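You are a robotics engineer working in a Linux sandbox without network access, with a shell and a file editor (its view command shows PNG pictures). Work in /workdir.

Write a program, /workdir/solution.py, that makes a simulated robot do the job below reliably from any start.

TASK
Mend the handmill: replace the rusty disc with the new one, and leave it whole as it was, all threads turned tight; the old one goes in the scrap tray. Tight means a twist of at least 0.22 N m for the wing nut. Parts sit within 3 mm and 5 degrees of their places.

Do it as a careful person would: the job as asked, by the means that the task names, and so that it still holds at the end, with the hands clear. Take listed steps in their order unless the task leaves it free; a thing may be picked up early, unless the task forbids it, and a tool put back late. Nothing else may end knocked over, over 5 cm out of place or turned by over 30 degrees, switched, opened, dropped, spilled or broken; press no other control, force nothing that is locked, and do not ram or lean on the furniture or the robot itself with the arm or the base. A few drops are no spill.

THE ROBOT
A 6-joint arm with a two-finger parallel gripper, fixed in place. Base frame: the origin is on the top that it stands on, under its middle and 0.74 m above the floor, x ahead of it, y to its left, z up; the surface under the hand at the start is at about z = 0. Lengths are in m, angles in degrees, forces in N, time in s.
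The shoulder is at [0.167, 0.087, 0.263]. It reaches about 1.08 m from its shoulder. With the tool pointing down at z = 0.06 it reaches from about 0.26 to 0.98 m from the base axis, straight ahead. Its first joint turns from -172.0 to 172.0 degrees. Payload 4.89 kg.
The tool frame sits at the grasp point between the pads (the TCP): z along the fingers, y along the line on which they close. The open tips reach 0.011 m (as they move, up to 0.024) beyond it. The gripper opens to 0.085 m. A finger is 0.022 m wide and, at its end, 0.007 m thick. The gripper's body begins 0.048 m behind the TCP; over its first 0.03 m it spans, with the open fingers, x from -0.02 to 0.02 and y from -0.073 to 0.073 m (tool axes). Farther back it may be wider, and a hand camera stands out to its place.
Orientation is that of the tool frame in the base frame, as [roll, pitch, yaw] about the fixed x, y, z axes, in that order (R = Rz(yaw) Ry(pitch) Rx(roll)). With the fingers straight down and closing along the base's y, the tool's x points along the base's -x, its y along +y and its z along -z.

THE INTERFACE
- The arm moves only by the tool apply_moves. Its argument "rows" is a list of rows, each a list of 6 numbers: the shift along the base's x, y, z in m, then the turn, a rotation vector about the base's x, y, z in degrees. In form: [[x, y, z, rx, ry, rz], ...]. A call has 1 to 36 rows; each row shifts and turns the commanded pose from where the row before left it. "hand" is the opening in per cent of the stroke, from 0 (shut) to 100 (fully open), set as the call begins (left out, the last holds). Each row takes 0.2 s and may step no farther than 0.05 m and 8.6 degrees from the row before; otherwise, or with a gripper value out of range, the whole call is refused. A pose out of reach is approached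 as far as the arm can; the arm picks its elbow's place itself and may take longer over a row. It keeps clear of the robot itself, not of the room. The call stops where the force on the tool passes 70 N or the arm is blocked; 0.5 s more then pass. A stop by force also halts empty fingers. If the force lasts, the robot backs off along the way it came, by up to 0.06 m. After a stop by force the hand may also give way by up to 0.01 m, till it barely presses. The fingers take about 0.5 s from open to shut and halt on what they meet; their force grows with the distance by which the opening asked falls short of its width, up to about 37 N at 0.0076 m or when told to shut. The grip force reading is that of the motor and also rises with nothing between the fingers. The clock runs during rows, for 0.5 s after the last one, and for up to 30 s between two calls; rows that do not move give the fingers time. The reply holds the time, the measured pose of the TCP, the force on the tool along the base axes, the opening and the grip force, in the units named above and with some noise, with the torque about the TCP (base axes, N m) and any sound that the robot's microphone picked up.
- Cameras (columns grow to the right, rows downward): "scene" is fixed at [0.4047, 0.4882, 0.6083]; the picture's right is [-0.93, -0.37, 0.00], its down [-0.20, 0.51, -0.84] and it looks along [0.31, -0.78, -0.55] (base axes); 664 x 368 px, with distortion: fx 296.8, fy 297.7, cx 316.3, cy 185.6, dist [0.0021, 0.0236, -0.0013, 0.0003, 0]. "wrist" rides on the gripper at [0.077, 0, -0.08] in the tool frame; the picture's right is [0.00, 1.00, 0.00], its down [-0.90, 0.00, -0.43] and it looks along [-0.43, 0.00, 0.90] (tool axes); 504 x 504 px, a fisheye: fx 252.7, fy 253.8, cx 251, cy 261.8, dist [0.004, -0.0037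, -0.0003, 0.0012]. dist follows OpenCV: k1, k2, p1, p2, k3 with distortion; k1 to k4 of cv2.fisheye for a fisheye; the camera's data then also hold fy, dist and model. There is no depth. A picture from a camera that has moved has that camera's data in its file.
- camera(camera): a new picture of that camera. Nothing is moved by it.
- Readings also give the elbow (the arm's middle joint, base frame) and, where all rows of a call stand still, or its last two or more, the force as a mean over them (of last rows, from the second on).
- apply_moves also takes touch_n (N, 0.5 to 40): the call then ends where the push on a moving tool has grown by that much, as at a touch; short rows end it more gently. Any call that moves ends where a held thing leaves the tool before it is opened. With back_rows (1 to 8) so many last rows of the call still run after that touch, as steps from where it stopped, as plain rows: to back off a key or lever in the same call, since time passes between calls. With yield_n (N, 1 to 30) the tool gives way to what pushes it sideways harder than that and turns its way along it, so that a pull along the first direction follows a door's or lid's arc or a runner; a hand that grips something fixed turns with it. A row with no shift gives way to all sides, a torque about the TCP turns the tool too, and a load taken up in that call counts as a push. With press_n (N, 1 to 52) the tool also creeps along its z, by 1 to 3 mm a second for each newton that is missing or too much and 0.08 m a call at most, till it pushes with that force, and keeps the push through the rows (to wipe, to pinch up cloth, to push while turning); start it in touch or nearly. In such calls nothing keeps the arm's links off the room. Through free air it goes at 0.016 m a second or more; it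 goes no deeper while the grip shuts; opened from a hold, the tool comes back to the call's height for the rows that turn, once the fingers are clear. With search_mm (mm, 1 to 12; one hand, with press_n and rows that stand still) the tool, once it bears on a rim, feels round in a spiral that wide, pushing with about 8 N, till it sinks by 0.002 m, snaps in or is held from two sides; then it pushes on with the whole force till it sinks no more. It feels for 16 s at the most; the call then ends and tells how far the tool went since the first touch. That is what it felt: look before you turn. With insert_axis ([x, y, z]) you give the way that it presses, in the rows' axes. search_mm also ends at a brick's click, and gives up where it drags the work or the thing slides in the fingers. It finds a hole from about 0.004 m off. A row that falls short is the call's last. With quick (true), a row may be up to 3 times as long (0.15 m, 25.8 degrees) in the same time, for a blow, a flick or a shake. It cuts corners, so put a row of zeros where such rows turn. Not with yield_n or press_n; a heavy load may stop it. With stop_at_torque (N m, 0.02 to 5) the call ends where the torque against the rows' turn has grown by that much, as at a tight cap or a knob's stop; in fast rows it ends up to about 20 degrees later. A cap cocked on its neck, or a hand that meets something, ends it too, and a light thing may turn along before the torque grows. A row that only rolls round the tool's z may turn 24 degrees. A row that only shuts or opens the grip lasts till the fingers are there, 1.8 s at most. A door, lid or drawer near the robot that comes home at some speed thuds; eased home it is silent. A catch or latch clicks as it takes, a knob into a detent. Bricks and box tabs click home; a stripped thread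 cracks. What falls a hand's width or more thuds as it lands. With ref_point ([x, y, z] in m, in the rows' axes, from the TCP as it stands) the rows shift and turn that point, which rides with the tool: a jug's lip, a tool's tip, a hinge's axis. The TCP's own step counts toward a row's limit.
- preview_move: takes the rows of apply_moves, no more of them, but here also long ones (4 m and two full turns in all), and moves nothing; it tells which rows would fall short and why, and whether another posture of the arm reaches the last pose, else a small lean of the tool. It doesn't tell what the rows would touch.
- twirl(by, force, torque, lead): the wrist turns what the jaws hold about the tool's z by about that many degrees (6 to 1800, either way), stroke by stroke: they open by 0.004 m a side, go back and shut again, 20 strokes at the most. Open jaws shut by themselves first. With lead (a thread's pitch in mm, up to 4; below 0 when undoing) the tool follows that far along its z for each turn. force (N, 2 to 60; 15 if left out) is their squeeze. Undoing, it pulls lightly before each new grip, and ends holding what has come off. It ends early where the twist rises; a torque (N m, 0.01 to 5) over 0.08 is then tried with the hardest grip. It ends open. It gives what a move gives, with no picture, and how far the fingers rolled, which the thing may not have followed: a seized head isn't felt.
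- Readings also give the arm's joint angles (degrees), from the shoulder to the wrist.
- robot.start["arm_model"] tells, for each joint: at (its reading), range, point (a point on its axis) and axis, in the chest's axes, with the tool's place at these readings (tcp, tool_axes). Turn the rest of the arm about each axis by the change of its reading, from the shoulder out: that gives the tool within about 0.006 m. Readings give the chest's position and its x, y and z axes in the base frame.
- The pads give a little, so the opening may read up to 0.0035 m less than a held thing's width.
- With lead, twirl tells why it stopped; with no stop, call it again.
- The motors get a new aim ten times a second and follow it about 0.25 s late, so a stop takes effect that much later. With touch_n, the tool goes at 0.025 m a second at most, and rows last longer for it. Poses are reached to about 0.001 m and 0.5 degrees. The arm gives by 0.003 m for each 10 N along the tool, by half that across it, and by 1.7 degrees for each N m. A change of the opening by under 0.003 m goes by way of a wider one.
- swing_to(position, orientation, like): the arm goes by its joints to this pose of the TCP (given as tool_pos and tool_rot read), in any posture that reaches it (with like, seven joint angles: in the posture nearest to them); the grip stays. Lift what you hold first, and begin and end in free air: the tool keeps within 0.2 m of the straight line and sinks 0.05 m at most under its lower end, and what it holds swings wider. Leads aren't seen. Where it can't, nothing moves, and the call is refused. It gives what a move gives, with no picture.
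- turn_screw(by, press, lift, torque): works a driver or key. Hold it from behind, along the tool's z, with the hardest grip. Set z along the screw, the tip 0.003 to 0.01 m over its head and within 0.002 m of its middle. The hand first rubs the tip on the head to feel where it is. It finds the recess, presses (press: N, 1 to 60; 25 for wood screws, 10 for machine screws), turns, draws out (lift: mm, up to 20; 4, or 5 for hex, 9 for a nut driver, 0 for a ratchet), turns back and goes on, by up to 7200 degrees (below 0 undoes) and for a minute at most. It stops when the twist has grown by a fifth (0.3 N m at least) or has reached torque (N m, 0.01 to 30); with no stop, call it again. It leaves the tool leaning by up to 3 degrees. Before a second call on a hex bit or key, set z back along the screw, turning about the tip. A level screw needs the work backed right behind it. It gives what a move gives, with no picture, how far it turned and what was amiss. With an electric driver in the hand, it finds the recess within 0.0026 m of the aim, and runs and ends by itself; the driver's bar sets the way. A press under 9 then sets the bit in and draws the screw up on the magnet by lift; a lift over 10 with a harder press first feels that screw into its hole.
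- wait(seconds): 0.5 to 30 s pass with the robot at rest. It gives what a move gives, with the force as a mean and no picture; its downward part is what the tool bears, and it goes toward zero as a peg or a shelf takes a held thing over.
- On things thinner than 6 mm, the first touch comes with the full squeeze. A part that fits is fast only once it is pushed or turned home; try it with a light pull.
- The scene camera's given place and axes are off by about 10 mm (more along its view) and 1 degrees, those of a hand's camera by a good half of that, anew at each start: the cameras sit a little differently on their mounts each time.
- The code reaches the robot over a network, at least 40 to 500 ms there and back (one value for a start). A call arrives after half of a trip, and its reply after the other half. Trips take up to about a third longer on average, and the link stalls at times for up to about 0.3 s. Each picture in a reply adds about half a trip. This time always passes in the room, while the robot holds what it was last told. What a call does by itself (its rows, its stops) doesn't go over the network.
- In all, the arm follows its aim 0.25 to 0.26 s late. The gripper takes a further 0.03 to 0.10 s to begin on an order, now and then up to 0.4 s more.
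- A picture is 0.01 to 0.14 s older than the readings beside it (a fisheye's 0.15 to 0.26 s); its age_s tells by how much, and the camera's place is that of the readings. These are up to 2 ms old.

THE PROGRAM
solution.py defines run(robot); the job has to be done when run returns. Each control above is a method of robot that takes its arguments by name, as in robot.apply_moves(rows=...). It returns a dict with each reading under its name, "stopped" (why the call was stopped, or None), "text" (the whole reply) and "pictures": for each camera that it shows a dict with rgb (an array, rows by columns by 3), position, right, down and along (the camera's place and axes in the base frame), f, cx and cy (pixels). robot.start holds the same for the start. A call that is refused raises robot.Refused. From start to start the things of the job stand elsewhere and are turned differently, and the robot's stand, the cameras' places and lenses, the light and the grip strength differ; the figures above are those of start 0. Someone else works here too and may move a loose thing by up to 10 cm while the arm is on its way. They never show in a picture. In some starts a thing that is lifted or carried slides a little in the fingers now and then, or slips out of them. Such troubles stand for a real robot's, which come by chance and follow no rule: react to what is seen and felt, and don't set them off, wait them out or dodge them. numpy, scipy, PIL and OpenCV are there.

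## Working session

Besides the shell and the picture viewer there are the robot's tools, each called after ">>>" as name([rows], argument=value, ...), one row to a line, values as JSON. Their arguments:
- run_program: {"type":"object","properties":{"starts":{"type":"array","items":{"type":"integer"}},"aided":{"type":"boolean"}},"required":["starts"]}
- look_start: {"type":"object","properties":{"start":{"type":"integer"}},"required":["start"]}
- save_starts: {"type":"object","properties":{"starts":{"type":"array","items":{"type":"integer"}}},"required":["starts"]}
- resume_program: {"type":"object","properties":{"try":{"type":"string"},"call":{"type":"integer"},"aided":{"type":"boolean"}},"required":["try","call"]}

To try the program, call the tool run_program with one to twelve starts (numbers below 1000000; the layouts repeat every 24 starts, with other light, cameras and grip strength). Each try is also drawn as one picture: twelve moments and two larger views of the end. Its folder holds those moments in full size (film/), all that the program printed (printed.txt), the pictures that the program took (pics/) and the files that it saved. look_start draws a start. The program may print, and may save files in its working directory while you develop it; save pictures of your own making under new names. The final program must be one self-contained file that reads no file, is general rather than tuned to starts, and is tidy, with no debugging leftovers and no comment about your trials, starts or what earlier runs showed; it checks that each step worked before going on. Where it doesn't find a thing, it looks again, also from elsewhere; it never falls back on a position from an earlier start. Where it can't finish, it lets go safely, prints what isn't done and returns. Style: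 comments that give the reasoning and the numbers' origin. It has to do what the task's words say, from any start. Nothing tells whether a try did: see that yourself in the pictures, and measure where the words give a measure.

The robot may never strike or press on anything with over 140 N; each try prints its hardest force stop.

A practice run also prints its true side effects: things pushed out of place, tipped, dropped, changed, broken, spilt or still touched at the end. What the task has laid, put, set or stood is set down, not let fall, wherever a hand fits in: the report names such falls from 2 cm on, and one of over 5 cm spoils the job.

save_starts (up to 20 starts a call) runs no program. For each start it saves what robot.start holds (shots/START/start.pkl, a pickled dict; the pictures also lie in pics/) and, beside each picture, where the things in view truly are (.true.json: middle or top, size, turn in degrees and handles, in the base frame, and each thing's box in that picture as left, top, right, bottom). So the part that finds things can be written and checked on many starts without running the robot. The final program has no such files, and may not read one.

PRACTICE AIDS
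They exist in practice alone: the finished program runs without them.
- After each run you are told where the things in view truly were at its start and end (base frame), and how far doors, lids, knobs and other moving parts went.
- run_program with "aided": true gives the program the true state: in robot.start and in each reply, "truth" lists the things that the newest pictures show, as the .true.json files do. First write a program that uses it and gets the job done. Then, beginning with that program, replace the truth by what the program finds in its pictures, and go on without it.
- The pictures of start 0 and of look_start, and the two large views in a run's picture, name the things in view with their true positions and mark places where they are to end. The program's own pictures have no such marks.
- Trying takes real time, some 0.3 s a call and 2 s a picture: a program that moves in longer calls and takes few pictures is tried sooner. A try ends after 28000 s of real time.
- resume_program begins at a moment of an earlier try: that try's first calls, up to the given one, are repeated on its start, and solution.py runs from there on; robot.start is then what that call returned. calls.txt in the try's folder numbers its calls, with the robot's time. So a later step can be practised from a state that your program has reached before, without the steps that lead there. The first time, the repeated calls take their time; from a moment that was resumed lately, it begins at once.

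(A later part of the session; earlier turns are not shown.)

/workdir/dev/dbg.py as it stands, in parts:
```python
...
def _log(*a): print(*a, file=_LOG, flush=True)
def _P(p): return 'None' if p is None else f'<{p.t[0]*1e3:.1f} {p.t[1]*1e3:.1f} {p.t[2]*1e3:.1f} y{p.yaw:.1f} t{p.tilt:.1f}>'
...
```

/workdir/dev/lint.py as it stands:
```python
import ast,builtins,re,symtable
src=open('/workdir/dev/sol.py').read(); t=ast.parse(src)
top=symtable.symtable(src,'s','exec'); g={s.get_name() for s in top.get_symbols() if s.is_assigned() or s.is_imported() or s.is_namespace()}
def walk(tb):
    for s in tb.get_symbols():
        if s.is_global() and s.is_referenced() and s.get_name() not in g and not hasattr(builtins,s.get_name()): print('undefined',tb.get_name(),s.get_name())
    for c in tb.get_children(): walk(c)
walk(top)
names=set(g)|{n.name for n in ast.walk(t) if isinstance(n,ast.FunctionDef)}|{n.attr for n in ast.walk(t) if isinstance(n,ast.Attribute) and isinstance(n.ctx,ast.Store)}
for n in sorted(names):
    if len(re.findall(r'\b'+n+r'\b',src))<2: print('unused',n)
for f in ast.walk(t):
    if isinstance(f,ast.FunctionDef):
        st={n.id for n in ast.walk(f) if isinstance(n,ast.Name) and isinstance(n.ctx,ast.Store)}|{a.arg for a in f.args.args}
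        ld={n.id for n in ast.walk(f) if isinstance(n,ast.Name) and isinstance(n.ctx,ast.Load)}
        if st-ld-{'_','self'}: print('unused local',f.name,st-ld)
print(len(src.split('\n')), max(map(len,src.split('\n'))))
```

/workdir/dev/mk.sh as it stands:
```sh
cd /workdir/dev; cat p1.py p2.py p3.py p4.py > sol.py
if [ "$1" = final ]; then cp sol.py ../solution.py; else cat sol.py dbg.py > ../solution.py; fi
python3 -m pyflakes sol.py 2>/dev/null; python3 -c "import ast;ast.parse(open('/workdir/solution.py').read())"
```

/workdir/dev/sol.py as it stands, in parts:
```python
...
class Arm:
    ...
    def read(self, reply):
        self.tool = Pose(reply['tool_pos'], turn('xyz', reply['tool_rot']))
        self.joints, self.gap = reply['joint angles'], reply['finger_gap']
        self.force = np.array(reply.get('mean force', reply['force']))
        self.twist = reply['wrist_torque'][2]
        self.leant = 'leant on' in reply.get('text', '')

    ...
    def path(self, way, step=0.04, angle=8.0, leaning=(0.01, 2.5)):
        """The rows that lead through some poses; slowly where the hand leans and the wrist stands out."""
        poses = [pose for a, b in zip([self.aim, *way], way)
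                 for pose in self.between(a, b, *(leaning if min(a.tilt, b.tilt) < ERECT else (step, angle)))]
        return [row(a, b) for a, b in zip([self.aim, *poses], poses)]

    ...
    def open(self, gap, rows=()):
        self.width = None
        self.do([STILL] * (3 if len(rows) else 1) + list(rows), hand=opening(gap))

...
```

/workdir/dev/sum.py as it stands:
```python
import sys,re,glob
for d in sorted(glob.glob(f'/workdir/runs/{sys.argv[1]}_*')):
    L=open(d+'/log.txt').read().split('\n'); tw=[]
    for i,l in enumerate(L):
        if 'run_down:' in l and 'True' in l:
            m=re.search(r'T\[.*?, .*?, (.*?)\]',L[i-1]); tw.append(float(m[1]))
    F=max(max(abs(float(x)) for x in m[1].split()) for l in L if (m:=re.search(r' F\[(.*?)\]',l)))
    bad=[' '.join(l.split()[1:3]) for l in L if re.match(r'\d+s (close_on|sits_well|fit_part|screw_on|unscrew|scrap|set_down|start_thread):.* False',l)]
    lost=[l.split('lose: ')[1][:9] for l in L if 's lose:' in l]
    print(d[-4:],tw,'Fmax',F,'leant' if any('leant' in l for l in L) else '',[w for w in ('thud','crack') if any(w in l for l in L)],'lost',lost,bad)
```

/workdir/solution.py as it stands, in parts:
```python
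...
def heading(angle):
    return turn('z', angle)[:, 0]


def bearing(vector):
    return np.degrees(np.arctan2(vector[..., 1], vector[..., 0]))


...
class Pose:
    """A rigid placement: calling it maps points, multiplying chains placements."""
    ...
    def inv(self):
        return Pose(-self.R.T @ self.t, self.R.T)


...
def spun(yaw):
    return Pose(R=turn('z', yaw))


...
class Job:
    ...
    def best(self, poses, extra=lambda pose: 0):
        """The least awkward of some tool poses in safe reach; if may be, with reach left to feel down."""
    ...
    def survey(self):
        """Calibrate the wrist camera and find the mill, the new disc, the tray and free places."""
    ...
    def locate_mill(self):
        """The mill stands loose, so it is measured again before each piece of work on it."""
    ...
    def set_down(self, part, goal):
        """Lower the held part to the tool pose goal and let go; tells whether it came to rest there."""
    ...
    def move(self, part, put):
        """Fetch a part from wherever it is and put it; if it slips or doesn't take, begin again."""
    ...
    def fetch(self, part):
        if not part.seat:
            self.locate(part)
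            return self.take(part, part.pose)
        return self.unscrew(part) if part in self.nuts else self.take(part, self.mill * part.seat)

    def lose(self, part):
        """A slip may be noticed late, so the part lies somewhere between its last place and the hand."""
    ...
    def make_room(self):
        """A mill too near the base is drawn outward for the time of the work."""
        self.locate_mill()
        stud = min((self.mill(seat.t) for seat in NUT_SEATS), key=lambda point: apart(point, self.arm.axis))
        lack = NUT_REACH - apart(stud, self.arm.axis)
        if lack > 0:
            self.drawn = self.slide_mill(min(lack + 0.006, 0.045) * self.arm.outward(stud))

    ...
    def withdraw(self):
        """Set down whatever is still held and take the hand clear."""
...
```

>>> run_program(starts=[14014,14024,14033,14038,14040,14026,14039,14035,14034,14036,14045,14031])

```text
start 14014: the program ran to its end; ended at 761 s after 443 calls; force stops 0; side effects: none; picture: runs/075_start14014/film.png
truly, at the start (base frame, m): handmill body middle [0.327, -0.312, 0.07], turned 165.0 degrees; new disc middle [0.672, -0.25, 0.023], turned -137.0 degrees; mill yoke middle [0.33, -0.302, 0.117], turned 165.0 degrees; wing nut middle [0.392, -0.319, 0.14], turned 165.0 degrees; wing nut middle [0.268, -0.286, 0.14], turned 165.0 degrees; rusty disc middle [0.33, -0.302, 0.099], turned 165.0 degrees; scrap tray top [0.085, -0.289, 0.004], turned 171.0 degrees; mill parts board middle [0.663, -0.213, 0.005], turned -175.0 degrees
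truly, at the end (base frame, m): handmill body middle [0.327, -0.311, 0.07], turned 165.0 degrees; new disc middle [0.33, -0.301, 0.099], turned 165.0 degrees; mill yoke middle [0.33, -0.302, 0.117], turned 165.0 degrees; wing nut middle [0.392, -0.319, 0.14], turned 148.0 degrees; wing nut middle [0.268, -0.285, 0.14], turned -35.0 degrees; rusty disc middle [0.113, -0.293, 0.017], turned 90.0 degrees; scrap tray top [0.085, -0.289, 0.004], turned 171.0 degrees; scrap tray middle [0.085, -0.289, 0.014], turned 171.0 degrees; mill leaflet middle [0.083, -0.574, 0.133], turned 178.0 degrees
A wing nut is turned tight with 0.56 N m.
A wing nut is turned tight with 0.65 N m.
The mill is mended.
t 760.7 calls 443

start 14024: the program ran to its end; ended at 813 s after 463 calls; force stops 0; side effects: none; picture: runs/075_start14024/film.png
truly, at the start (base frame, m): handmill body middle [0.358, -0.213, 0.07], turned 142.0 degrees; new disc middle [0.771, -0.344, 0.023], turned -100.0 degrees; mill yoke middle [0.365, -0.205, 0.117], turned 142.0 degrees; wing nut middle [0.415, -0.244, 0.14], turned 142.0 degrees; wing nut middle [0.314, -0.165, 0.14], turned 142.0 degrees; rusty disc middle [0.365, -0.205, 0.099], turned 142.0 degrees; scrap tray top [0.071, -0.278, 0.004], turned -170.0 degrees
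truly, at the end (base frame, m): handmill body middle [0.358, -0.212, 0.07], turned 142.0 degrees; new disc middle [0.364, -0.205, 0.099], turned -128.0 degrees; mill yoke middle [0.364, -0.204, 0.117], turned 142.0 degrees; wing nut middle [0.415, -0.244, 0.14], turned 167.0 degrees; wing nut middle [0.314, -0.165, 0.14], turned -20.0 degrees; rusty disc middle [0.098, -0.292, 0.017], turned 84.0 degrees; scrap tray top [0.071, -0.278, 0.004], turned -170.0 degrees; scrap tray middle [0.071, -0.278, 0.014], turned -170.0 degrees; mill leaflet middle [0.059, -0.55, 0.133], turned 174.0 degrees
The rusty disc has slipped and is fetched again.
A wing nut is turned tight with 0.73 N m.
A wing nut is turned tight with 0.55 N m.
The mill is mended.
t 812.6 calls 463

start 14033: the program ran to its end; ended at 772 s after 442 calls; force stops 0; side effects: none; picture: runs/075_start14033/film.png
truly, at the start (base frame, m): handmill body middle [0.376, -0.296, 0.07], turned 171.0 degrees; new disc middle [0.664, -0.384, 0.023], turned -149.0 degrees; mill yoke middle [0.377, -0.286, 0.117], turned 171.0 degrees; wing nut middle [0.44, -0.296, 0.14], turned 171.0 degrees; wing nut middle [0.314, -0.275, 0.14], turned 171.0 degrees; rusty disc middle [0.377, -0.286, 0.099], turned 171.0 degrees; scrap tray top [0.121, -0.268, 0.004], turned 159.0 degrees; scrap tray middle [0.121, -0.268, 0.014], turned 159.0 degrees
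truly, at the end (base frame, m): handmill body middle [0.375, -0.295, 0.07], turned 170.0 degrees; new disc middle [0.377, -0.285, 0.099], turned 171.0 degrees; mill yoke middle [0.377, -0.285, 0.117], turned 171.0 degrees; wing nut middle [0.44, -0.296, 0.14], turned -17.0 degrees; wing nut middle [0.313, -0.274, 0.14], turned -24.0 degrees; rusty disc middle [0.117, -0.284, 0.017], turned 90.0 degrees; scrap tray top [0.121, -0.268, 0.004], turned 159.0 degrees; mill leaflet middle [0.157, -0.571, 0.133], turned 176.0 degrees; scrap tray middle [0.121, -0.268, 0.014], turned 159.0 degrees
A wing nut is turned tight with 0.58 N m.
A wing nut is turned tight with 0.54 N m.
The mill is mended.
t 771.5 calls 442

start 14038: the program ran to its end; ended at 912 s after 466 calls; force stops 0; side effects: none; picture: runs/075_start14038/film.png
truly, at the start (base frame, m): handmill body middle [0.326, -0.312, 0.07], turned 165.0 degrees; new disc middle [0.671, -0.25, 0.023], turned -137.0 degrees; mill yoke middle [0.329, -0.302, 0.117], turned 165.0 degrees; wing nut middle [0.391, -0.319, 0.14], turned 165.0 degrees; wing nut middle [0.267, -0.286, 0.14], turned 165.0 degrees; rusty disc middle [0.329, -0.302, 0.099], turned 165.0 degrees; scrap tray top [0.084, -0.289, 0.004], turned 171.0 degrees; mill parts board middle [0.662, -0.213, 0.005], turned -175.0 degrees
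truly, at the end (base frame, m): handmill body middle [0.326, -0.311, 0.07], turned 165.0 degrees; new disc middle [0.329, -0.301, 0.099], turned 165.0 degrees; mill yoke middle [0.329, -0.302, 0.117], turned 165.0 degrees; wing nut middle [0.39, -0.318, 0.14], turned 153.0 degrees; wing nut middle [0.267, -0.284, 0.14], turned -39.0 degrees; rusty disc middle [0.11, -0.294, 0.017], turned 90.0 degrees; scrap tray top [0.084, -0.289, 0.004], turned 171.0 degrees; scrap tray middle [0.084, -0.289, 0.014], turned 171.0 degrees; mill leaflet middle [0.082, -0.574, 0.133], turned 178.0 degrees
A wing nut is turned tight with 0.53 N m.
A wing nut is turned tight with 0.61 N m.
The mill is mended.
t 911.6 calls 466

start 14040: the program ran to its end; ended at 807 s after 471 calls; force stops 0; side effects: none; picture: runs/075_start14040/film.png
truly, at the start (base frame, m): handmill body middle [0.326, -0.073, 0.07], turned -172.0 degrees; new disc middle [0.732, 0.078, 0.023], turned 100.0 degrees; mill yoke middle [0.325, -0.064, 0.117], turned -172.0 degrees; wing nut middle [0.388, -0.054, 0.14], turned -172.0 degrees; wing nut middle [0.261, -0.073, 0.14], turned -172.0 degrees; rusty disc middle [0.325, -0.064, 0.099], turned -172.0 degrees; scrap tray top [0.109, -0.283, 0.004], turned -164.0 degrees
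truly, at the end (base frame, m): handmill body middle [0.327, -0.074, 0.07], turned -171.0 degrees; new disc middle [0.325, -0.065, 0.099], turned 9.0 degrees; mill yoke middle [0.326, -0.064, 0.117], turned -171.0 degrees; wing nut middle [0.388, -0.054, 0.14], turned -172.0 degrees; wing nut middle [0.262, -0.074, 0.14], turned -25.0 degrees; rusty disc middle [0.111, -0.283, 0.017], turned 31.0 degrees; scrap tray top [0.109, -0.283, 0.004], turned -164.0 degrees; mill leaflet middle [0.314, -0.506, 0.133], turned -136.0 degrees; scrap tray middle [0.109, -0.283, 0.014], turned -164.0 degrees
A wing nut is turned tight with 0.54 N m.
A wing nut is turned tight with 0.53 N m.
The mill is mended.
t 806.8 calls 471

start 14026: the program ran to its end; ended at 813 s after 436 calls; force stops 0; side effects: none; picture: runs/075_start14026/film.png
truly, at the start (base frame, m): handmill body middle [0.371, -0.293, 0.07], turned -158.0 degrees; new disc middle [0.67, -0.317, 0.023], turned 24.0 degrees; mill yoke middle [0.368, -0.283, 0.117], turned -158.0 degrees; wing nut middle [0.427, -0.26, 0.14], turned -158.0 degrees; wing nut middle [0.308, -0.307, 0.14], turned -158.0 degrees; rusty disc middle [0.368, -0.283, 0.099], turned -158.0 degrees; scrap tray top [0.117, -0.284, 0.004], turned -165.0 degrees; mill leaflet middle [0.089, -0.579, 0.133], turned 180.0 degrees; scrap tray middle [0.117, -0.284, 0.014], turned -165.0 degrees
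truly, at the end (base frame, m): handmill body middle [0.371, -0.292, 0.07], turned -159.0 degrees; new disc middle [0.367, -0.283, 0.099], turned 21.0 degrees; mill yoke middle [0.368, -0.282, 0.117], turned -158.0 degrees; wing nut middle [0.427, -0.259, 0.14], turned -10.0 degrees; wing nut middle [0.307, -0.306, 0.14], turned 149.0 degrees; rusty disc middle [0.118, -0.284, 0.017], turned 150.0 degrees; scrap tray top [0.117, -0.284, 0.004], turned -165.0 degrees; scrap tray middle [0.117, -0.284, 0.014], turned -165.0 degrees; mill leaflet middle [0.089, -0.579, 0.133], turned 180.0 degrees
A wing nut is turned tight with 0.61 N m.
A wing nut is turned tight with 0.58 N m.
The mill is mended.
t 813.1 calls 436

start 14039: the program ran to its end; ended at 742 s after 436 calls; force stops 0; side effects: none; picture: runs/075_start14039/film.png
truly, at the start (base frame, m): handmill body middle [0.361, -0.265, 0.07], turned -162.0 degrees; new disc middle [0.696, -0.359, 0.023], turned -85.0 degrees; mill yoke middle [0.358, -0.255, 0.117], turned -162.0 degrees; wing nut middle [0.419, -0.235, 0.14], turned -162.0 degrees; wing nut middle [0.297, -0.275, 0.14], turned -162.0 degrees; rusty disc middle [0.358, -0.255, 0.099], turned -162.0 degrees; scrap tray top [0.116, -0.286, 0.004], turned 177.0 degrees; mill leaflet middle [0.161, -0.55, 0.133], turned 179.0 degrees; scrap tray middle [0.116, -0.286, 0.014], turned 177.0 degrees
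truly, at the end (base frame, m): handmill body middle [0.361, -0.264, 0.07], turned -162.0 degrees; new disc middle [0.357, -0.255, 0.099], turned -72.0 degrees; mill yoke middle [0.357, -0.255, 0.117], turned -162.0 degrees; wing nut middle [0.418, -0.235, 0.14], turned -10.0 degrees; wing nut middle [0.297, -0.274, 0.14], turned 146.0 degrees; rusty disc middle [0.117, -0.286, 0.017], turned 90.0 degrees; scrap tray top [0.116, -0.286, 0.004], turned 177.0 degrees; mill leaflet middle [0.161, -0.55, 0.133], turned 179.0 degrees; scrap tray middle [0.116, -0.286, 0.014], turned 177.0 degrees
A wing nut is turned tight with 0.68 N m.
A wing nut is turned tight with 0.77 N m.
The mill is mended.
t 741.6 calls 436

start 14035: the program ran to its end; ended at 750 s after 434 calls; force stops 0; side effects: none; picture: runs/075_start14035/film.png
truly, at the start (base frame, m): handmill body middle [0.377, -0.199, 0.07], turned 166.0 degrees; new disc middle [0.647, -0.35, 0.023], turned 99.0 degrees; mill yoke middle [0.38, -0.19, 0.117], turned 166.0 degrees; wing nut middle [0.442, -0.206, 0.14], turned 166.0 degrees; wing nut middle [0.318, -0.174, 0.14], turned 166.0 degrees; rusty disc middle [0.38, -0.19, 0.099], turned 166.0 degrees; scrap tray top [0.126, -0.281, 0.004], turned 175.0 degrees; mill parts board middle [0.709, -0.205, 0.005], turned -174.0 degrees
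truly, at the end (base frame, m): handmill body middle [0.377, -0.199, 0.07], turned 165.0 degrees; new disc middle [0.379, -0.189, 0.099], turned 76.0 degrees; mill yoke middle [0.379, -0.189, 0.117], turned 166.0 degrees; wing nut middle [0.441, -0.205, 0.14], turned 171.0 degrees; wing nut middle [0.318, -0.173, 0.14], turned -18.0 degrees; rusty disc middle [0.122, -0.3, 0.017], turned 90.0 degrees; scrap tray top [0.126, -0.281, 0.004], turned 175.0 degrees; scrap tray middle [0.126, -0.281, 0.014], turned 175.0 degrees; mill leaflet middle [0.07, -0.538, 0.133], turned 164.0 degrees
A wing nut is turned tight with 0.56 N m.
A wing nut is turned tight with 0.59 N m.
The mill is mended.
t 750.0 calls 434

start 14034: the program ran to its end; ended at 837 s after 497 calls; force stops 0; side effects: none; picture: runs/075_start14034/film.png
truly, at the start (base frame, m): handmill body middle [0.424, -0.317, 0.07], turned 180.0 degrees; new disc middle [0.668, -0.338, 0.023], turned 36.0 degrees; mill yoke middle [0.424, -0.307, 0.117], turned 180.0 degrees; wing nut middle [0.488, -0.307, 0.14], turned 180.0 degrees; wing nut middle [0.36, -0.307, 0.14], turned 180.0 degrees; rusty disc middle [0.424, -0.307, 0.099], turned 180.0 degrees; scrap tray top [0.146, -0.286, 0.004], turned -145.0 degrees; mill parts board middle [0.757, -0.278, 0.005], turned -159.0 degrees
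truly, at the end (base frame, m): handmill body middle [0.424, -0.316, 0.07], turned 180.0 degrees; new disc middle [0.425, -0.307, 0.099], turned 0.0 degrees; mill yoke middle [0.424, -0.305, 0.117], turned 180.0 degrees; wing nut middle [0.488, -0.306, 0.14], turned 170.0 degrees; wing nut middle [0.36, -0.306, 0.14], turned -25.0 degrees; rusty disc middle [0.148, -0.288, 0.017], turned 90.0 degrees; scrap tray top [0.146, -0.286, 0.004], turned -145.0 degrees; scrap tray middle [0.146, -0.286, 0.014], turned -145.0 degrees; mill leaflet middle [0.048, -0.555, 0.133], turned 172.0 degrees
A wing nut is turned tight with 0.52 N m.
A wing nut is turned tight with 0.55 N m.
The mill is mended.
t 836.6 calls 497

start 14036: the program ran to its end; ended at 843 s after 462 calls; force stops 0; side effects: none; picture: runs/075_start14036/film.png
truly, at the start (base frame, m): handmill body middle [0.39, -0.191, 0.07], turned -177.0 degrees; new disc middle [0.611, -0.199, 0.023], turned 10.0 degrees; mill yoke middle [0.389, -0.181, 0.117], turned -177.0 degrees; wing nut middle [0.453, -0.178, 0.14], turned -177.0 degrees; wing nut middle [0.325, -0.184, 0.14], turned -177.0 degrees; rusty disc middle [0.389, -0.181, 0.099], turned -177.0 degrees; scrap tray top [0.159, -0.302, 0.004], turned -162.0 degrees; mill leaflet middle [0.129, -0.532, 0.133], turned -175.0 degrees
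truly, at the end (base frame, m): handmill body middle [0.389, -0.191, 0.07], turned -177.0 degrees; new disc middle [0.389, -0.181, 0.099], turned 4.0 degrees; mill yoke middle [0.389, -0.182, 0.117], turned -177.0 degrees; wing nut middle [0.453, -0.178, 0.14], turned -1.0 degrees; wing nut middle [0.325, -0.184, 0.14], turned -20.0 degrees; rusty disc middle [0.158, -0.304, 0.017], turned 150.0 degrees; scrap tray top [0.159, -0.302, 0.004], turned -162.0 degrees; scrap tray middle [0.159, -0.302, 0.014], turned -162.0 degrees; mill leaflet middle [0.129, -0.532, 0.133], turned -175.0 degrees
The yoke has slipped and is fetched again.
A wing nut is turned tight with 0.57 N m.
A wing nut is turned tight with 0.52 N m.
The mill is mended.
t 842.5 calls 462

start 14045: the program ran to its end; ended at 873 s after 531 calls; force stops 0; side effects: none; picture: runs/075_start14045/film.png
truly, at the start (base frame, m): handmill body middle [0.342, 0.011, 0.07], turned -165.0 degrees; new disc middle [0.558, 0.185, 0.022], turned -28.0 degrees; mill yoke middle [0.339, 0.02, 0.117], turned -165.0 degrees; wing nut middle [0.401, 0.037, 0.14], turned -165.0 degrees; wing nut middle [0.277, 0.004, 0.14], turned -165.0 degrees; rusty disc middle [0.339, 0.02, 0.099], turned -165.0 degrees; scrap tray top [0.214, -0.245, 0.004], turned -144.0 degrees; mill leaflet middle [0.408, -0.38, 0.133], turned -133.0 degrees
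truly, at the end (base frame, m): handmill body middle [0.341, 0.012, 0.07], turned -165.0 degrees; new disc middle [0.338, 0.021, 0.099], turned -74.0 degrees; mill yoke middle [0.337, 0.021, 0.117], turned -165.0 degrees; wing nut middle [0.4, 0.038, 0.14], turned 25.0 degrees; wing nut middle [0.276, 0.005, 0.14], turned 14.0 degrees; rusty disc middle [0.221, -0.242, 0.017], turned 150.0 degrees; scrap tray top [0.214, -0.245, 0.004], turned -144.0 degrees; mill parts board middle [0.608, 0.32, 0.005], turned -125.0 degrees
The yoke has slipped and is fetched again.
The yoke has slipped and is fetched again.
A wing nut is turned tight with 0.76 N m.
A wing nut is turned tight with 0.63 N m.
The mill is mended.
t 872.5 calls 531

start 14031: the program ran to its end; ended at 901 s after 461 calls; force stops 0; side effects: none; picture: runs/075_start14031/film.png
truly, at the start (base frame, m): handmill body middle [0.349, -0.082, 0.07], turned -135.0 degrees; new disc middle [0.566, -0.002, 0.013], turned 45.0 degrees; mill yoke middle [0.342, -0.075, 0.117], turned -135.0 degrees; wing nut middle [0.387, -0.03, 0.14], turned -135.0 degrees; wing nut middle [0.297, -0.121, 0.14], turned -135.0 degrees; rusty disc middle [0.342, -0.075, 0.099], turned -135.0 degrees; scrap tray top [0.21, -0.269, 0.004], turned -155.0 degrees; mill parts board middle [0.633, 0.273, 0.005], turned -150.0 degrees
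truly, at the end (base frame, m): handmill body middle [0.347, -0.081, 0.07], turned -135.0 degrees; new disc middle [0.34, -0.073, 0.099], turned -45.0 degrees; mill yoke middle [0.34, -0.073, 0.117], turned -135.0 degrees; wing nut middle [0.385, -0.029, 0.14], turned 8.0 degrees; wing nut middle [0.295, -0.119, 0.14], turned 161.0 degrees; rusty disc middle [0.208, -0.267, 0.017], turned 180.0 degrees; scrap tray top [0.21, -0.269, 0.004], turned -155.0 degrees; mill leaflet middle [0.442, -0.358, 0.133], turned -132.0 degrees; mill parts board middle [0.633, 0.273, 0.005], turned -150.0 degrees
A wing nut is turned tight with 0.79 N m.
A wing nut is turned tight with 0.63 N m.
The mill is mended.
t 900.7 calls 461
```

```bash
cd /workdir; python3 dev/sum.py 075; grep -c "out of reach" runs/075_*/log.txt | grep -v ":0"; ls runs | tail -3; cd dev; sh mk.sh final; python3 lint.py; grep -n "_log\|truth" ../solution.py; cp ../solution.py final_075.py
```

```text
4014 [0.56, 0.65] Fmax 8.6  [] lost [] []
4024 [0.73, 0.55] Fmax 11.3  [] lost ['rusty dis'] []
4026 [0.61, 0.58] Fmax 10.1  [] lost [] []
4031 [0.79, 0.63] Fmax 8.3  [] lost [] []
4033 [0.58, 0.54] Fmax 11.4  [] lost [] []
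4034 [0.52, 0.55] Fmax 10.4  [] lost [] ['fit_part: yoke', 'sits_well: wing', 'start_thread: wing', 'screw_on: wing', 'sits_well: wing']
4035 [0.56, 0.59] Fmax 9.4  [] lost [] []
4036 [0.57, 0.52] Fmax 9.1  [] lost ['yoke []'] ['sits_well: yoke']
4038 [0.53, 0.61] Fmax 8.6  [] lost [] ['close_on: wing']
4039 [0.68, 0.77] Fmax 7.8  [] lost [] []
4040 [0.54, 0.53] Fmax 11.3  [] lost [] []
4045 [0.76, 0.63] Fmax 19.2  ['thud'] lost ['yoke []', 'yoke []'] []
075_start14039
075_start14040
075_start14045
unused __call__
unused __mul__
unused run
1604 110
```

```bash
cd /workdir; awk '/square_up: /{on=1} on' runs/075_start14034/log.txt | grep -v "^    fit\|free_places\|look_at" | cut -c1-200 | head -90
```

```text
402s square_up:  
406s locate_mill: <424.5 -306.8 0.0 y179.9 t0.0>
411s make_out: <563.8 -508.5 0.5 y-0.1 t0.0> 0.75
411s locate: yoke <563.8 -508.5 0.5 y179.9 t0.0> 
411s best: <563.8 -508.5 85.5 y-90.1 t180.0> awk 0.00
  #257 414s take.close_on.travel n6 dz-30.4 rz26 hand=30.6 -> [ 563.6 -506.7  116.1] j-145.7 F[-0.2  0.6 -0.2] T[0.0, 0.03, 0.0] g25.5/0 
  #258 416s take.close_on.feel_down n7 dz-30.0 rz0 touch=5 -> [ 563.5 -508.1   85.7] j-145.8 F[ 0.4  0.3 -0.1] T[-0.01, 0.01, -0.01] g25.5/0 
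  #259 418s take.close_on.grip n3 dz0.0 rz0 hand=0 -> [ 563.4 -508.    85.7] j-145.8 F[-0.1  0.1 -0.1] T[0.0, -0.03, 0.03] g7.5/32 
418s close_on: yoke True
  #260 420s take n10 dz72.0 rz0  -> [ 562.8 -508.1  157.9] j-145.8 F[-0.7 -0.1 -2.2] T[0.0, -0.01, -0.02] g7.5/32 
420s take: yoke True
420s best: <424.5 -306.3 163.2 y-90.1 t180.0> awk 0.00
  #263 425s fit_part.travel n18 dz85.6 rz-0  -> [ 424.1 -306.9  242.1] j-146.2 F[ 0.6  0.2 -2.9] T[0.02, -0.01, 0.0] g7.5/32 
425s sits_well: yoke True held <0.5 -0.0 85.2 y90.0 t180.0> share 0.60 held:
  #265 426s fit_part.sink n1 dz-7.7 rz-0  -> [ 424.3 -307.   234.8] j-146.2 F[-0.6 -0.7 -2.1] T[0.01, 0.02, 0.03] g7.5/32 
  #266 432s fit_part.sink.feel_down n27 dz-78.0 rz0 touch=4 -> [ 424.3 -306.4  168.4] j-146.1 F[-0.6  1.  -2.5] T[-0.01, 0.02, 0.02] g6.0/31 stopped in row 25: TOUCH
432s sink:  0.005150855585927011
  #267 433s fit_part.sink n2 dz66.8 rz0  -> [ 425.5 -306.9  235. ] j-146.0 F[ 1.2  1.  -3.5] T[0.02, -0.01, 0.0] g6.0/31 
  #268 439s fit_part.sink.feel_down n27 dz-78.0 rz0 touch=4 -> [ 424.3 -305.1  168.2] j-146.1 F[ 0.5  0.  -2.1] T[0.02, -0.01, -0.02] g6.0/31 stopped in row 25: TOUCH
  #269 444s fit_part.sink n3 dz0.0 rz0 press=8 searc=3 -> [ 424.1 -307.8  168.4] j-146.6 F[-1.4  0.1  5.5] T[-0.01, -0.02, -0.03] g6.0/31 the tool went since the first touch: [-0.0004, -0.0024, 0.0] s
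  #270 445s fit_part.sink.feel_down n23 dz-66.0 rz0 touch=4 -> [ 424.1 -307.7  168.5] j-146.5 F[-0.2 -0.5 -3.5] T[0.0, -0.02, -0.01] g6.0/31 stopped in row 2: TOUCH
445s sink:  0.005250855585927028
  #271 448s fit_part n10 dz76.0 rz0  -> [ 423.7 -307.3  245.2] j-146.5 F[ 0.6  0.1 -2.3] T[-0.01, -0.05, -0.04] g6.0/32 
448s fit_part: yoke False
448s sits_well: yoke True held <0.5 0.0 89.7 y90.0 t180.0> share 0.74 held:
448s best: <448.8 -62.6 89.7 y-70.0 t180.0> awk 0.00
  #275 454s park.set_down.travel n21 dz-126.8 rz20  -> [449.5 -62.2 117.2] j-138.9 F[-0.3  0.  -2. ] T[0.0, 0.0, 0.01] g6.0/31 
  #276 456s park.set_down.feel_down n13 dz-50.0 rz0 touch=3 -> [450.4 -62.6  90.2] j-138.9 F[-0.6 -0.7 -2.3] T[-0.03, -0.02, 0.02] g6.0/31 stopped in row 9: TOUCH
  #277 458s park.set_down.let_go.open n1 dz0.0 rz0 hand=25.9 -> [450.4 -62.6  90.3] j-138.9 F[-0.3 -0.2 -0.8] T[0.02, 0.01, -0.01] g21.9/0 
  #278 459s park.set_down.let_go n3 dz45.0 rz0  -> [448.9 -62.5 135.6] j-139.0 F[-0.3  0.3 -1.1] T[0.0, 0.01, 0.0] g21.9/0 
459s set_down: yoke True
459s park: yoke True
463s locate_mill: <424.4 -307.1 0.0 y179.9 t0.0>
469s make_out: <450.3 -62.8 0.1 y19.9 t0.0> 0.78
469s locate: yoke <450.3 -62.8 0.1 y-160.1 t0.0> 
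469s best: <450.3 -62.8 85.1 y-70.1 t180.0> awk 0.00
  #293 471s take.close_on.travel n5 dz-30.8 rz21 hand=30.6 -> [449.5 -62.8 114.2] j-138.7 F[ 0.2 -0.1  0.1] T[-0.01, 0.01, 0.02] g25.9/0 
  #294 473s take.close_on.feel_down n7 dz-30.0 rz0 touch=5 -> [450.9 -63.   85.2] j-138.6 F[ 0.1 -0.1  0. ] T[0.01, 0.02, 0.05] g25.9/0 
  #295 475s take.close_on.grip n3 dz0.0 rz0 hand=0 -> [450.9 -63.1  85.3] j-138.6 F[-0.3 -0.2  0.2] T[-0.01, -0.07, -0.02] g7.9/32 
475s close_on: yoke True
  #296 477s take n10 dz72.0 rz0  -> [451.  -62.5 157.6] j-138.5 F[ 0.1  0.3 -2.8] T[0.01, 0.02, 0.02] g7.9/32 
477s take: yoke True
477s best: <424.4 -307.6 163.2 y-90.1 t180.0> awk 0.00
  #299 482s fit_part.travel n19 dz86.3 rz-20  -> [ 425.2 -307.1  244.3] j-146.2 F[ 0.   0.  -2.4] T[-0.01, -0.01, 0.02] g7.9/32 
482s sits_well: yoke True held <-0.5 0.0 85.2 y90.0 t180.0> share 0.58 held:
  #301 484s fit_part.sink n1 dz-8.3 rz0  -> [ 424.5 -308.1  234.4] j-146.3 F[-0.8  0.1 -2.8] T[0.01, 0.0, 0.01] g7.9/32 
  #302 490s fit_part.sink.feel_down n27 dz-78.0 rz0 touch=4 -> [ 424.3 -307.1  163.8] j-146.3 F[ 0.  -1.  -1.4] T[0.0, -0.02, -0.02] g7.9/32 stopped in row 27: TOUCH
490s sink:  0.0005955563188926316
  #303 491s fit_part.let_go.open n1 dz0.0 rz0 hand=28.2 -> [ 424.3 -307.1  163.8] j-146.3 F[-0.1  0.2 -0.4] T[0.0, 0.01, -0.02] g23.7/0 
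  #304 492s fit_part.let_go n3 dz45.0 rz0  -> [ 423.7 -307.1  208.1] j-146.3 F[0.  0.8 0. ] T[0.01, -0.02, 0.01] g23.7/0 
  #306 493s fit_part.excess.travel n2 dz-8.8 rz0 hand=0 -> [ 423.7 -306.1  199.8] j-146.2 F[-0.3 -0.8 -0.6] T[0.0, -0.05, 0.01] g0.2/26 
  #307 496s fit_part.excess.feel_down n10 dz-28.0 rz0 touch=3 -> [ 424.5 -306.9  179.9] j-146.2 F[0.6 0.6 0.1] T[0.01, -0.01, -0.02] g0.2/26 stopped in row 9: TOUCH
  #308 497s fit_part.excess n2 dz30.0 rz0  -> [ 423.5 -307.7  210.2] j-146.4 F[-0.3  0.7  0.3] T[0.01, -0.01, 0.02] g0.2/26 
497s excess: yoke -9.999999999998899e-05
497s fit_part: yoke True
497s move: yoke 
500s locate_mill: <424.2 -306.3 0.0 y179.7 t0.0>
506s make_out: <659.6 -213.0 9.5 y41.1 t0.0> 0.89
506s locate: wing nut <659.6 -213.0 10.1 y-138.9 t0.0> 
506s best: <659.6 -213.0 35.5 y-48.9 t180.0> awk 0.00
  #323 509s take.close_on.travel n5 dz-66.1 rz13 hand=70.6 -> [ 660.1 -213.8   65.6] j-162.6 F[ 0.3 -0.1 -0.3] T[0.0, 0.02, -0.04] g60.4/0 
  #324 511s take.close_on.feel_down n7 dz-30.0 rz0 touch=5 -> [ 659.8 -213.3   35. ] j-162.6 F[-0.8  0.  -0.9] T[0.0, 0.04, -0.02] g60.4/0 
  #325 512s take.close_on.grip n3 dz0.0 rz0 hand=35.3 -> [ 659.8 -213.4   35.2] j-162.6 F[ 0.1 -0.   0.4] T[-0.01, -0.03, -0.02] g41.7/32 
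512s close_on: wing nut True
  #326 514s take n4 dz30.0 rz0  -> [ 659.8 -214.1   64.4] j-162.7 F[-0.8  0.4 -0.2] T[0.02, 0.01, 0.02] g41.7/31 
514s take: wing nut True
  #328 519s screw_on.start_thread.travel n22 dz119.9 rz-11  -> [ 488.1 -306.3  185.4] j-169.9 F[-0.3  0.7 -0.4] T[-0.01, -0.01, 0.01] g41.7/31 
519s sits_well: wing nut True held <-0.5 -0.0 25.1 y90.0 t180.0> share 0.86 held:
  #330 521s screw_on.start_thread.weigh n3 dz0.0 rz0  -> [ 488.2 -306.4  185.5] j-169.9 F[-0.1  0.1 -0.2] T[0.02, -0.02, -0.02] g41.7/32 
  #331 522s screw_on.start_thread n1 dz0.0 rz0  -> [ 488.1 -307.4  185.4] j-170.0 F[-0.2 -0.2  0.8] T[0.0, 0.03, -0.01] g41.7/32 
  #332 524s screw_on.start_thread.feel_down n10 dz-29.3 rz0 touch=3 -> [ 489.3 -307.4  163.9] j-169.9 F[0.4 0.1 0.6] T[0.0, 0.04, 0.0] g41.7/32 stopped in row 9: TOUCH
  #333 529s screw_on.start_thread n3 dz0.0 rz0 press=8 searc=3 -> [ 488.9 -307.4  160.1] j-170.0 F[-2.2  1.4  7.1] T[-0.03, -0.04, 0.01] g41.7/32 the tool went since the first touch: [0.0001, -0.0003,
  #334 534s screw_on.start_thread n23 dz0.0 rz-340 press=5 stop_=0.2 -> [ 489.1 -307.1  158.9] j169.7 F[-1.5  1.   5.6] T[0.02, 0.01, 0.06] g41.7/32 
  #335 536s screw_on.start_thread n4 dz4.5 rz0  -> [ 489.1 -307.1  158.9] j169.6 F[ 1.2 -1.  -7.9] T[-0.03, -0.02, -0.01] g41.7/32 
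536s start_thread: wing nut True
  #336 540s screw_on.fork.straddle.open n16 dz-7.4 rz255 hand=65.9 -> [ 488.9 -307.5  155.1] j-85.3 F[0.2 1.1 0.6] T[0.03, -0.04, 0.01] g56.4/0 
  #337 542s screw_on.fork n3 dz0.0 rz0 hand=25.9 -> [ 488.9 -307.5  155. ] j-85.2 F[-0.  -0.1  0.1] T[0.0, 0.01, 0.01] g22.3/0 
  #338 546s screw_on.run_down n18 dz0.0 rz-255 stop_=0.2 -> [ 487.6 -307.   153.9] j169.8 F[-0.3  3.1  0.4] T[0.01, 0.03, 0.05] g22.9/1 
546s run_down:  False
  #339 549s screw_on.fork.straddle.open n13 dz0.0 rz202 hand=65.9 -> [ 488.1 -306.6  154.3] j-32.1 F[ 0.7 -0.5  0.5] T[-0.02, -0.03, 0.0] g56.8/0 
  #340 551s screw_on.fork n3 dz0.0 rz0 hand=25.9 -> [ 488.1 -306.6  154.2] j-32.0 F[ 0.  -0.2 -0. ] T[0.02, -0.01, 0.0] g21.6/0 
  #341 554s screw_on.run_down n14 dz0.0 rz-202 stop_=0.2 -> [ 488.7 -307.1  154.2] j169.8 F[-0.2  2.2  0.3] T[0.05, 0.0, 0.03] g22.0/1 
554s run_down:  False
  #342 558s screw_on.fork.straddle.open n13 dz0.0 rz202 hand=65.9 -> [ 487.8 -306.6  154.5] j-32.2 F[ 0.1  0.4 -0.9] T[-0.02, 0.02, 0.03] g55.7/0 
  #343 559s screw_on.fork n3 dz0.0 rz0 hand=25.9 -> [ 487.8 -306.6  154.5] j-32.1 F[-0.2 -0.3  0. ] T[-0.02, 0.02, -0.02] g22.0/0 
  #344 563s screw_on.run_down n14 dz0.0 rz-202 stop_=0.2 -> [ 488.2 -306.6  154.6] j169.7 F[0.8 2.1 0.1] T[0.03, -0.03, 0.03] g22.6/1 
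563s run_down:  False
  #345 566s screw_on.fork.straddle.open n13 dz0.0 rz202 hand=65.9 -> [ 488.1 -307.   154.6] j-32.1 F[0.9 0.4 0.2] T[0.01, 0.03, -0.01] g56.4/0 
  #346 568s screw_on.fork n3 dz0.0 rz0 hand=25.9 -> [ 488.  -306.9  154.3] j-32.1 F[-0.1 -0.1  0.1] T[-0.05, 0.02, 0.0] g22.5/0 
  #347 571s screw_on.run_down n14 dz0.0 rz-202 stop_=0.2 -> [ 488.3 -306.9  154.1] j169.7 F[ 0.4  2.3 -0.9] T[0.05, 0.01, 0.05] g22.5/1 
```

```bash
cd /workdir; python3 - <<'E'
import glob,re,os,collections,numpy as np
num=r'(-?[\d.]+)'; n=0
for d in sorted(glob.glob('runs/0[3-7]*_start*')):
    if not os.path.exists(d+'/log.txt'): continue
    L=open(d+'/log.txt').read()
    if 'DROPPED' in L or 's survey' not in L: continue
    n+=1; out=[]
    M=np.array([[float(a),float(b)] for a,b in re.findall(rf's locate_mill: <{num} {num}',L)])
    if len(M)>1:
        j=np.linalg.norm(np.diff(M,axis=0),axis=1)
        if j.max()>12 and 'slide_mill' not in L.replace('slide_mill: ','slide_mill',0).split('make_room:')[0]: out.append(f'mill {j.max():.0f}')
        elif j.max()>50: out.append(f'mill {j.max():.0f}')
    lines=L.split('\n')
    for i,l in enumerate(lines):
        m=re.match(r'\d+s close_on: (.*) False',l)
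        if m:
            pre=[x for x in lines[:i] if f's locate: {m[1]}' in x]; post=[x for x in lines[i:] if f's locate: {m[1]}' in x]
            if pre and post:
                a,b=(np.array(re.search(rf'<{num} {num}',x).groups(),float) for x in (pre[-1],post[0])); out.append(f'{m[1]} {np.linalg.norm(a-b):.0f}')
            else: out.append(m[1]+' ?')
    if out: print(d[5:],out)
print(n)
E
```

```text
035_start1009 ['wing nut 100']
035_start1016 ['wing nut 72']
035_start1017 ['wing nut 76']
035_start1018 ['wing nut 73']
036_start1032 ['wing nut 97']
040_start1058 ['wing nut 92']
041_start1070 ['wing nut 55']
049_start4021 ['wing nut 63']
072_start14000 ['wing nut ?']
072_start14007 ['new disc 73']
075_start14038 ['wing nut 75']
105
```

```bash
cd /workdir/dev; cat > twins.py <<'E'

def _twins(robot):
    j = Job(robot); j.survey(); j.make_room(); a, b = j.nuts
    rng = np.random.default_rng(int(abs(robot.start['tool_pos'][0]) * 1e4) + 5)
    j.move(a, j.park); j.in_work = b; j.locate_mill()
    try:
        assert j.fetch(b)
        off = (rng.uniform(-0.02, 0.02), rng.choice([-1, 1]) * rng.uniform(0.021, 0.03), 0)
        goal = j.best([a.pose * Pose(off) * spun(y) * j.held.inv() for y in (0, 180)])
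        print('beside', np.round(off, 3), j.set_down(b, goal))
    except Slipped:
        j.lose(b)
    a.pose = Pose(a.pose.t + 0.075 * heading(bearing(a.pose.t - b.pose.t) + rng.uniform(-40, 40)), a.pose.R)
    _log('DROPPED stale', _P(a.pose))
    for n in j.nuts:
        try: j.move(n, j.park); print('nut parked', _S['t'])
        except Stuck as e: print('STUCK', e); j.withdraw()
    j.withdraw()
_run = _twins
E
sh mk.sh; cat twins.py >> ../solution.py
```

```text
(no output)
```

>>> run_program(starts=[13009,13010,13011,13012,13015,13016,13017,13018], aided=true)

```text
start 13009: the program ran to its end; ended at 365 s after 206 calls; force stops 0; side effects: none; picture: runs/076_start13009/film.png
truly, at the start (base frame, m): handmill body middle [0.446, -0.07, 0.07], turned -76.0 degrees; new disc middle [0.297, 0.171, 0.023], turned 9.0 degrees; mill yoke middle [0.436, -0.072, 0.117], turned -76.0 degrees; wing nut middle [0.421, -0.01, 0.14], turned -76.0 degrees; wing nut middle [0.451, -0.134, 0.14], turned -76.0 degrees; rusty disc middle [0.436, -0.072, 0.099], turned -76.0 degrees; scrap tray top [0.624, -0.293, 0.004], turned -63.0 degrees; scrap tray middle [0.624, -0.293, 0.014], turned -63.0 degrees
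truly, at the end (base frame, m): handmill body middle [0.445, -0.069, 0.07], turned -76.0 degrees; new disc middle [0.297, 0.171, 0.023], turned 9.0 degrees; mill yoke middle [0.436, -0.072, 0.117], turned -76.0 degrees; wing nut middle [0.253, 0.344, 0.022], turned 120.0 degrees; wing nut middle [0.453, 0.173, 0.012], turned 80.0 degrees; rusty disc middle [0.436, -0.072, 0.099], turned -76.0 degrees; scrap tray top [0.624, -0.293, 0.004], turned -63.0 degrees; mill parts board middle [0.197, 0.248, 0.005], turned -52.0 degrees; mill leaflet middle [0.794, -0.006, 0.133], turned -45.0 degrees
beside [0. 0. 0.] True
nut parked 339.8
nut parked 361.6
t 364.8 calls 206

start 13010: the program ran to its end; ended at 361 s after 202 calls; force stops 0; side effects: none; picture: runs/076_start13010/film.png
truly, at the start (base frame, m): handmill body middle [0.164, 0.495, 0.07], turned 45.0 degrees; new disc middle [0.041, 0.358, 0.013], turned 9.0 degrees; mill yoke middle [0.171, 0.488, 0.117], turned 45.0 degrees; wing nut middle [0.126, 0.443, 0.14], turned 45.0 degrees; wing nut middle [0.217, 0.533, 0.14], turned 45.0 degrees; rusty disc middle [0.171, 0.488, 0.099], turned 45.0 degrees; scrap tray top [0.333, 0.689, 0.004], turned 18.0 degrees; scrap tray middle [0.333, 0.689, 0.014], turned 18.0 degrees
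truly, at the end (base frame, m): handmill body middle [0.164, 0.495, 0.07], turned 45.0 degrees; new disc middle [0.041, 0.358, 0.013], turned 9.0 degrees; mill yoke middle [0.171, 0.488, 0.117], turned 45.0 degrees; wing nut middle [0.241, 0.281, 0.012], turned 100.0 degrees; wing nut middle [0.486, 0.62, 0.012], turned 120.0 degrees; rusty disc middle [0.171, 0.488, 0.099], turned 45.0 degrees; scrap tray top [0.333, 0.689, 0.004], turned 18.0 degrees; scrap tray middle [0.333, 0.689, 0.014], turned 18.0 degrees
beside [-0.  0.  0.] True
nut parked 336.1
nut parked 357.6
t 360.5 calls 202

start 13011: the program ran to its end; ended at 367 s after 199 calls; force stops 0; side effects: none; picture: runs/076_start13011/film.png
truly, at the start (base frame, m): handmill body middle [0.275, -0.312, 0.07], turned -92.0 degrees; new disc middle [0.403, -0.05, 0.023], turned -170.0 degrees; mill yoke middle [0.265, -0.312, 0.117], turned -92.0 degrees; wing nut middle [0.268, -0.248, 0.14], turned -92.0 degrees; wing nut middle [0.262, -0.376, 0.14], turned -92.0 degrees; rusty disc middle [0.265, -0.312, 0.099], turned -92.0 degrees; scrap tray top [0.219, -0.594, 0.004], turned -61.0 degrees; scrap tray middle [0.219, -0.594, 0.014], turned -61.0 degrees; mill leaflet middle [0.568, -0.525, 0.133], turned -94.0 degrees
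truly, at the end (base frame, m): handmill body middle [0.275, -0.312, 0.07], turned -92.0 degrees; new disc middle [0.403, -0.05, 0.023], turned -170.0 degrees; mill yoke middle [0.265, -0.312, 0.117], turned -92.0 degrees; wing nut middle [0.484, 0.061, 0.012], turned 60.0 degrees; wing nut middle [0.434, 0.166, 0.012], turned 80.0 degrees; rusty disc middle [0.265, -0.312, 0.099], turned -92.0 degrees; scrap tray top [0.219, -0.594, 0.004], turned -61.0 degrees; mill parts board middle [0.294, -0.02, 0.005], turned -83.0 degrees
beside [0. 0. 0.] True
nut parked 336.1
nut parked 364.0
t 367.3 calls 199

start 13012: the program ran to its end; ended at 419 s after 201 calls; force stops 0; side effects: none; picture: runs/076_start13012/film.png
truly, at the start (base frame, m): handmill body middle [0.406, 0.01, 0.07], turned -43.0 degrees; new disc middle [0.322, 0.319, 0.023], turned 118.0 degrees; mill yoke middle [0.399, 0.003, 0.117], turned -43.0 degrees; wing nut middle [0.352, 0.046, 0.14], turned -43.0 degrees; wing nut middle [0.445, -0.041, 0.14], turned -43.0 degrees; rusty disc middle [0.399, 0.003, 0.099], turned -43.0 degrees; scrap tray top [0.571, -0.211, 0.004], turned -17.0 degrees; mill leaflet middle [0.823, -0.091, 0.133], turned -43.0 degrees
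truly, at the end (base frame, m): handmill body middle [0.405, 0.01, 0.07], turned -43.0 degrees; new disc middle [0.322, 0.319, 0.023], turned 118.0 degrees; mill yoke middle [0.398, 0.003, 0.117], turned -43.0 degrees; wing nut middle [0.446, 0.325, 0.012], turned 100.0 degrees; wing nut middle [0.396, -0.246, 0.012], turned 20.0 degrees; rusty disc middle [0.398, 0.003, 0.099], turned -43.0 degrees; scrap tray top [0.571, -0.211, 0.004], turned -17.0 degrees; scrap tray middle [0.571, -0.211, 0.014], turned -17.0 degrees
beside [0. 0. 0.] True
nut parked 388.3
nut parked 415.8
t 419.2 calls 201

start 13015: the program ran to its end; ended at 391 s after 224 calls; force stops 0; side effects: none; picture: runs/076_start13015/film.png
truly, at the start (base frame, m): handmill body middle [0.49, -0.143, 0.07], turned -39.0 degrees; new disc middle [0.429, 0.105, 0.021], turned 102.0 degrees; mill yoke middle [0.484, -0.151, 0.117], turned -39.0 degrees; wing nut middle [0.434, -0.111, 0.14], turned -39.0 degrees; wing nut middle [0.534, -0.191, 0.14], turned -39.0 degrees; rusty disc middle [0.484, -0.151, 0.099], turned -39.0 degrees; scrap tray top [0.714, -0.36, 0.004], turned -65.0 degrees; scrap tray middle [0.714, -0.36, 0.014], turned -65.0 degrees
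truly, at the end (base frame, m): handmill body middle [0.49, -0.143, 0.07], turned -39.0 degrees; new disc middle [0.429, 0.105, 0.021], turned 102.0 degrees; mill yoke middle [0.484, -0.151, 0.117], turned -39.0 degrees; wing nut middle [0.555, 0.086, 0.012], turned 80.0 degrees; wing nut middle [0.423, 0.235, 0.022], turned 100.0 degrees; rusty disc middle [0.484, -0.151, 0.099], turned -39.0 degrees; scrap tray top [0.714, -0.36, 0.004], turned -65.0 degrees; mill parts board middle [0.33, 0.229, 0.005], turned -25.0 degrees
beside [-0. -0.  0.] True
nut parked 367.3
nut parked 388.1
t 391.3 calls 224

start 13016: the program ran to its end; ended at 367 s after 202 calls; force stops 0; side effects: none; picture: runs/076_start13016/film.png
truly, at the start (base frame, m): handmill body middle [0.36, -0.213, 0.07], turned 142.0 degrees; new disc middle [0.772, -0.344, 0.023], turned -100.0 degrees; mill yoke middle [0.366, -0.205, 0.117], turned 142.0 degrees; wing nut middle [0.416, -0.244, 0.14], turned 142.0 degrees; wing nut middle [0.315, -0.165, 0.14], turned 142.0 degrees; rusty disc middle [0.366, -0.205, 0.099], turned 142.0 degrees; scrap tray top [0.072, -0.278, 0.004], turned -170.0 degrees; mill parts board middle [0.742, -0.259, 0.005], turned -154.0 degrees
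truly, at the end (base frame, m): handmill body middle [0.359, -0.212, 0.07], turned 142.0 degrees; new disc middle [0.772, -0.344, 0.023], turned -100.0 degrees; mill yoke middle [0.365, -0.204, 0.117], turned 142.0 degrees; wing nut middle [0.654, -0.275, 0.022], turned -140.0 degrees; wing nut middle [0.684, -0.185, 0.022], turned -140.0 degrees; rusty disc middle [0.365, -0.204, 0.099], turned 142.0 degrees; scrap tray top [0.072, -0.278, 0.004], turned -170.0 degrees; mill parts board middle [0.742, -0.259, 0.005], turned -154.0 degrees
beside [ 0. -0.  0.] True
nut parked 340.1
nut parked 364.2
t 367.1 calls 202

start 13017: the program ran to its end; ended at 355 s after 201 calls; force stops 0; side effects: none; picture: runs/076_start13017/film.png
truly, at the start (base frame, m): handmill body middle [0.445, -0.071, 0.07], turned -10.0 degrees; new disc middle [0.283, 0.257, 0.023], turned 15.0 degrees; mill yoke middle [0.443, -0.081, 0.117], turned -10.0 degrees; wing nut middle [0.38, -0.069, 0.14], turned -10.0 degrees; wing nut middle [0.506, -0.092, 0.14], turned -10.0 degrees; rusty disc middle [0.443, -0.081, 0.099], turned -10.0 degrees; scrap tray top [0.643, -0.26, 0.004], turned -44.0 degrees; scrap tray middle [0.643, -0.26, 0.014], turned -44.0 degrees
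truly, at the end (base frame, m): handmill body middle [0.444, -0.071, 0.07], turned -10.0 degrees; new disc middle [0.283, 0.257, 0.023], turned 15.0 degrees; mill yoke middle [0.443, -0.081, 0.117], turned -10.0 degrees; wing nut middle [0.535, -0.388, 0.012], turned 20.0 degrees; wing nut middle [0.485, 0.163, 0.012], turned 80.0 degrees; rusty disc middle [0.442, -0.08, 0.099], turned -10.0 degrees; scrap tray top [0.643, -0.26, 0.004], turned -44.0 degrees; mill parts board middle [0.262, 0.282, 0.005], turned -61.0 degrees
beside [-0. -0.  0.] True
nut parked 328.3
nut parked 351.4
t 354.6 calls 201

start 13018: the program ran to its end; ended at 375 s after 223 calls; force stops 0; side effects: none; picture: runs/076_start13018/film.png
truly, at the start (base frame, m): handmill body middle [0.371, -0.293, 0.07], turned -158.0 degrees; new disc middle [0.67, -0.317, 0.023], turned 24.0 degrees; mill yoke middle [0.368, -0.283, 0.117], turned -158.0 degrees; wing nut middle [0.427, -0.26, 0.14], turned -158.0 degrees; wing nut middle [0.308, -0.307, 0.14], turned -158.0 degrees; rusty disc middle [0.368, -0.283, 0.099], turned -158.0 degrees; scrap tray top [0.117, -0.284, 0.004], turned -165.0 degrees; mill leaflet middle [0.089, -0.579, 0.133], turned 180.0 degrees; scrap tray middle [0.117, -0.284, 0.014], turned -165.0 degrees
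truly, at the end (base frame, m): handmill body middle [0.371, -0.292, 0.07], turned -158.0 degrees; new disc middle [0.67, -0.317, 0.023], turned 24.0 degrees; mill yoke middle [0.367, -0.282, 0.117], turned -158.0 degrees; wing nut middle [0.687, -0.158, 0.022], turned -80.0 degrees; wing nut middle [0.472, -0.504, 0.012], turned 20.0 degrees; rusty disc middle [0.367, -0.282, 0.099], turned -158.0 degrees; scrap tray top [0.117, -0.284, 0.004], turned -165.0 degrees; mill leaflet middle [0.089, -0.579, 0.133], turned 180.0 degrees
beside [0. 0. 0.] True
nut parked 348.1
nut parked 371.6
t 374.6 calls 223
```

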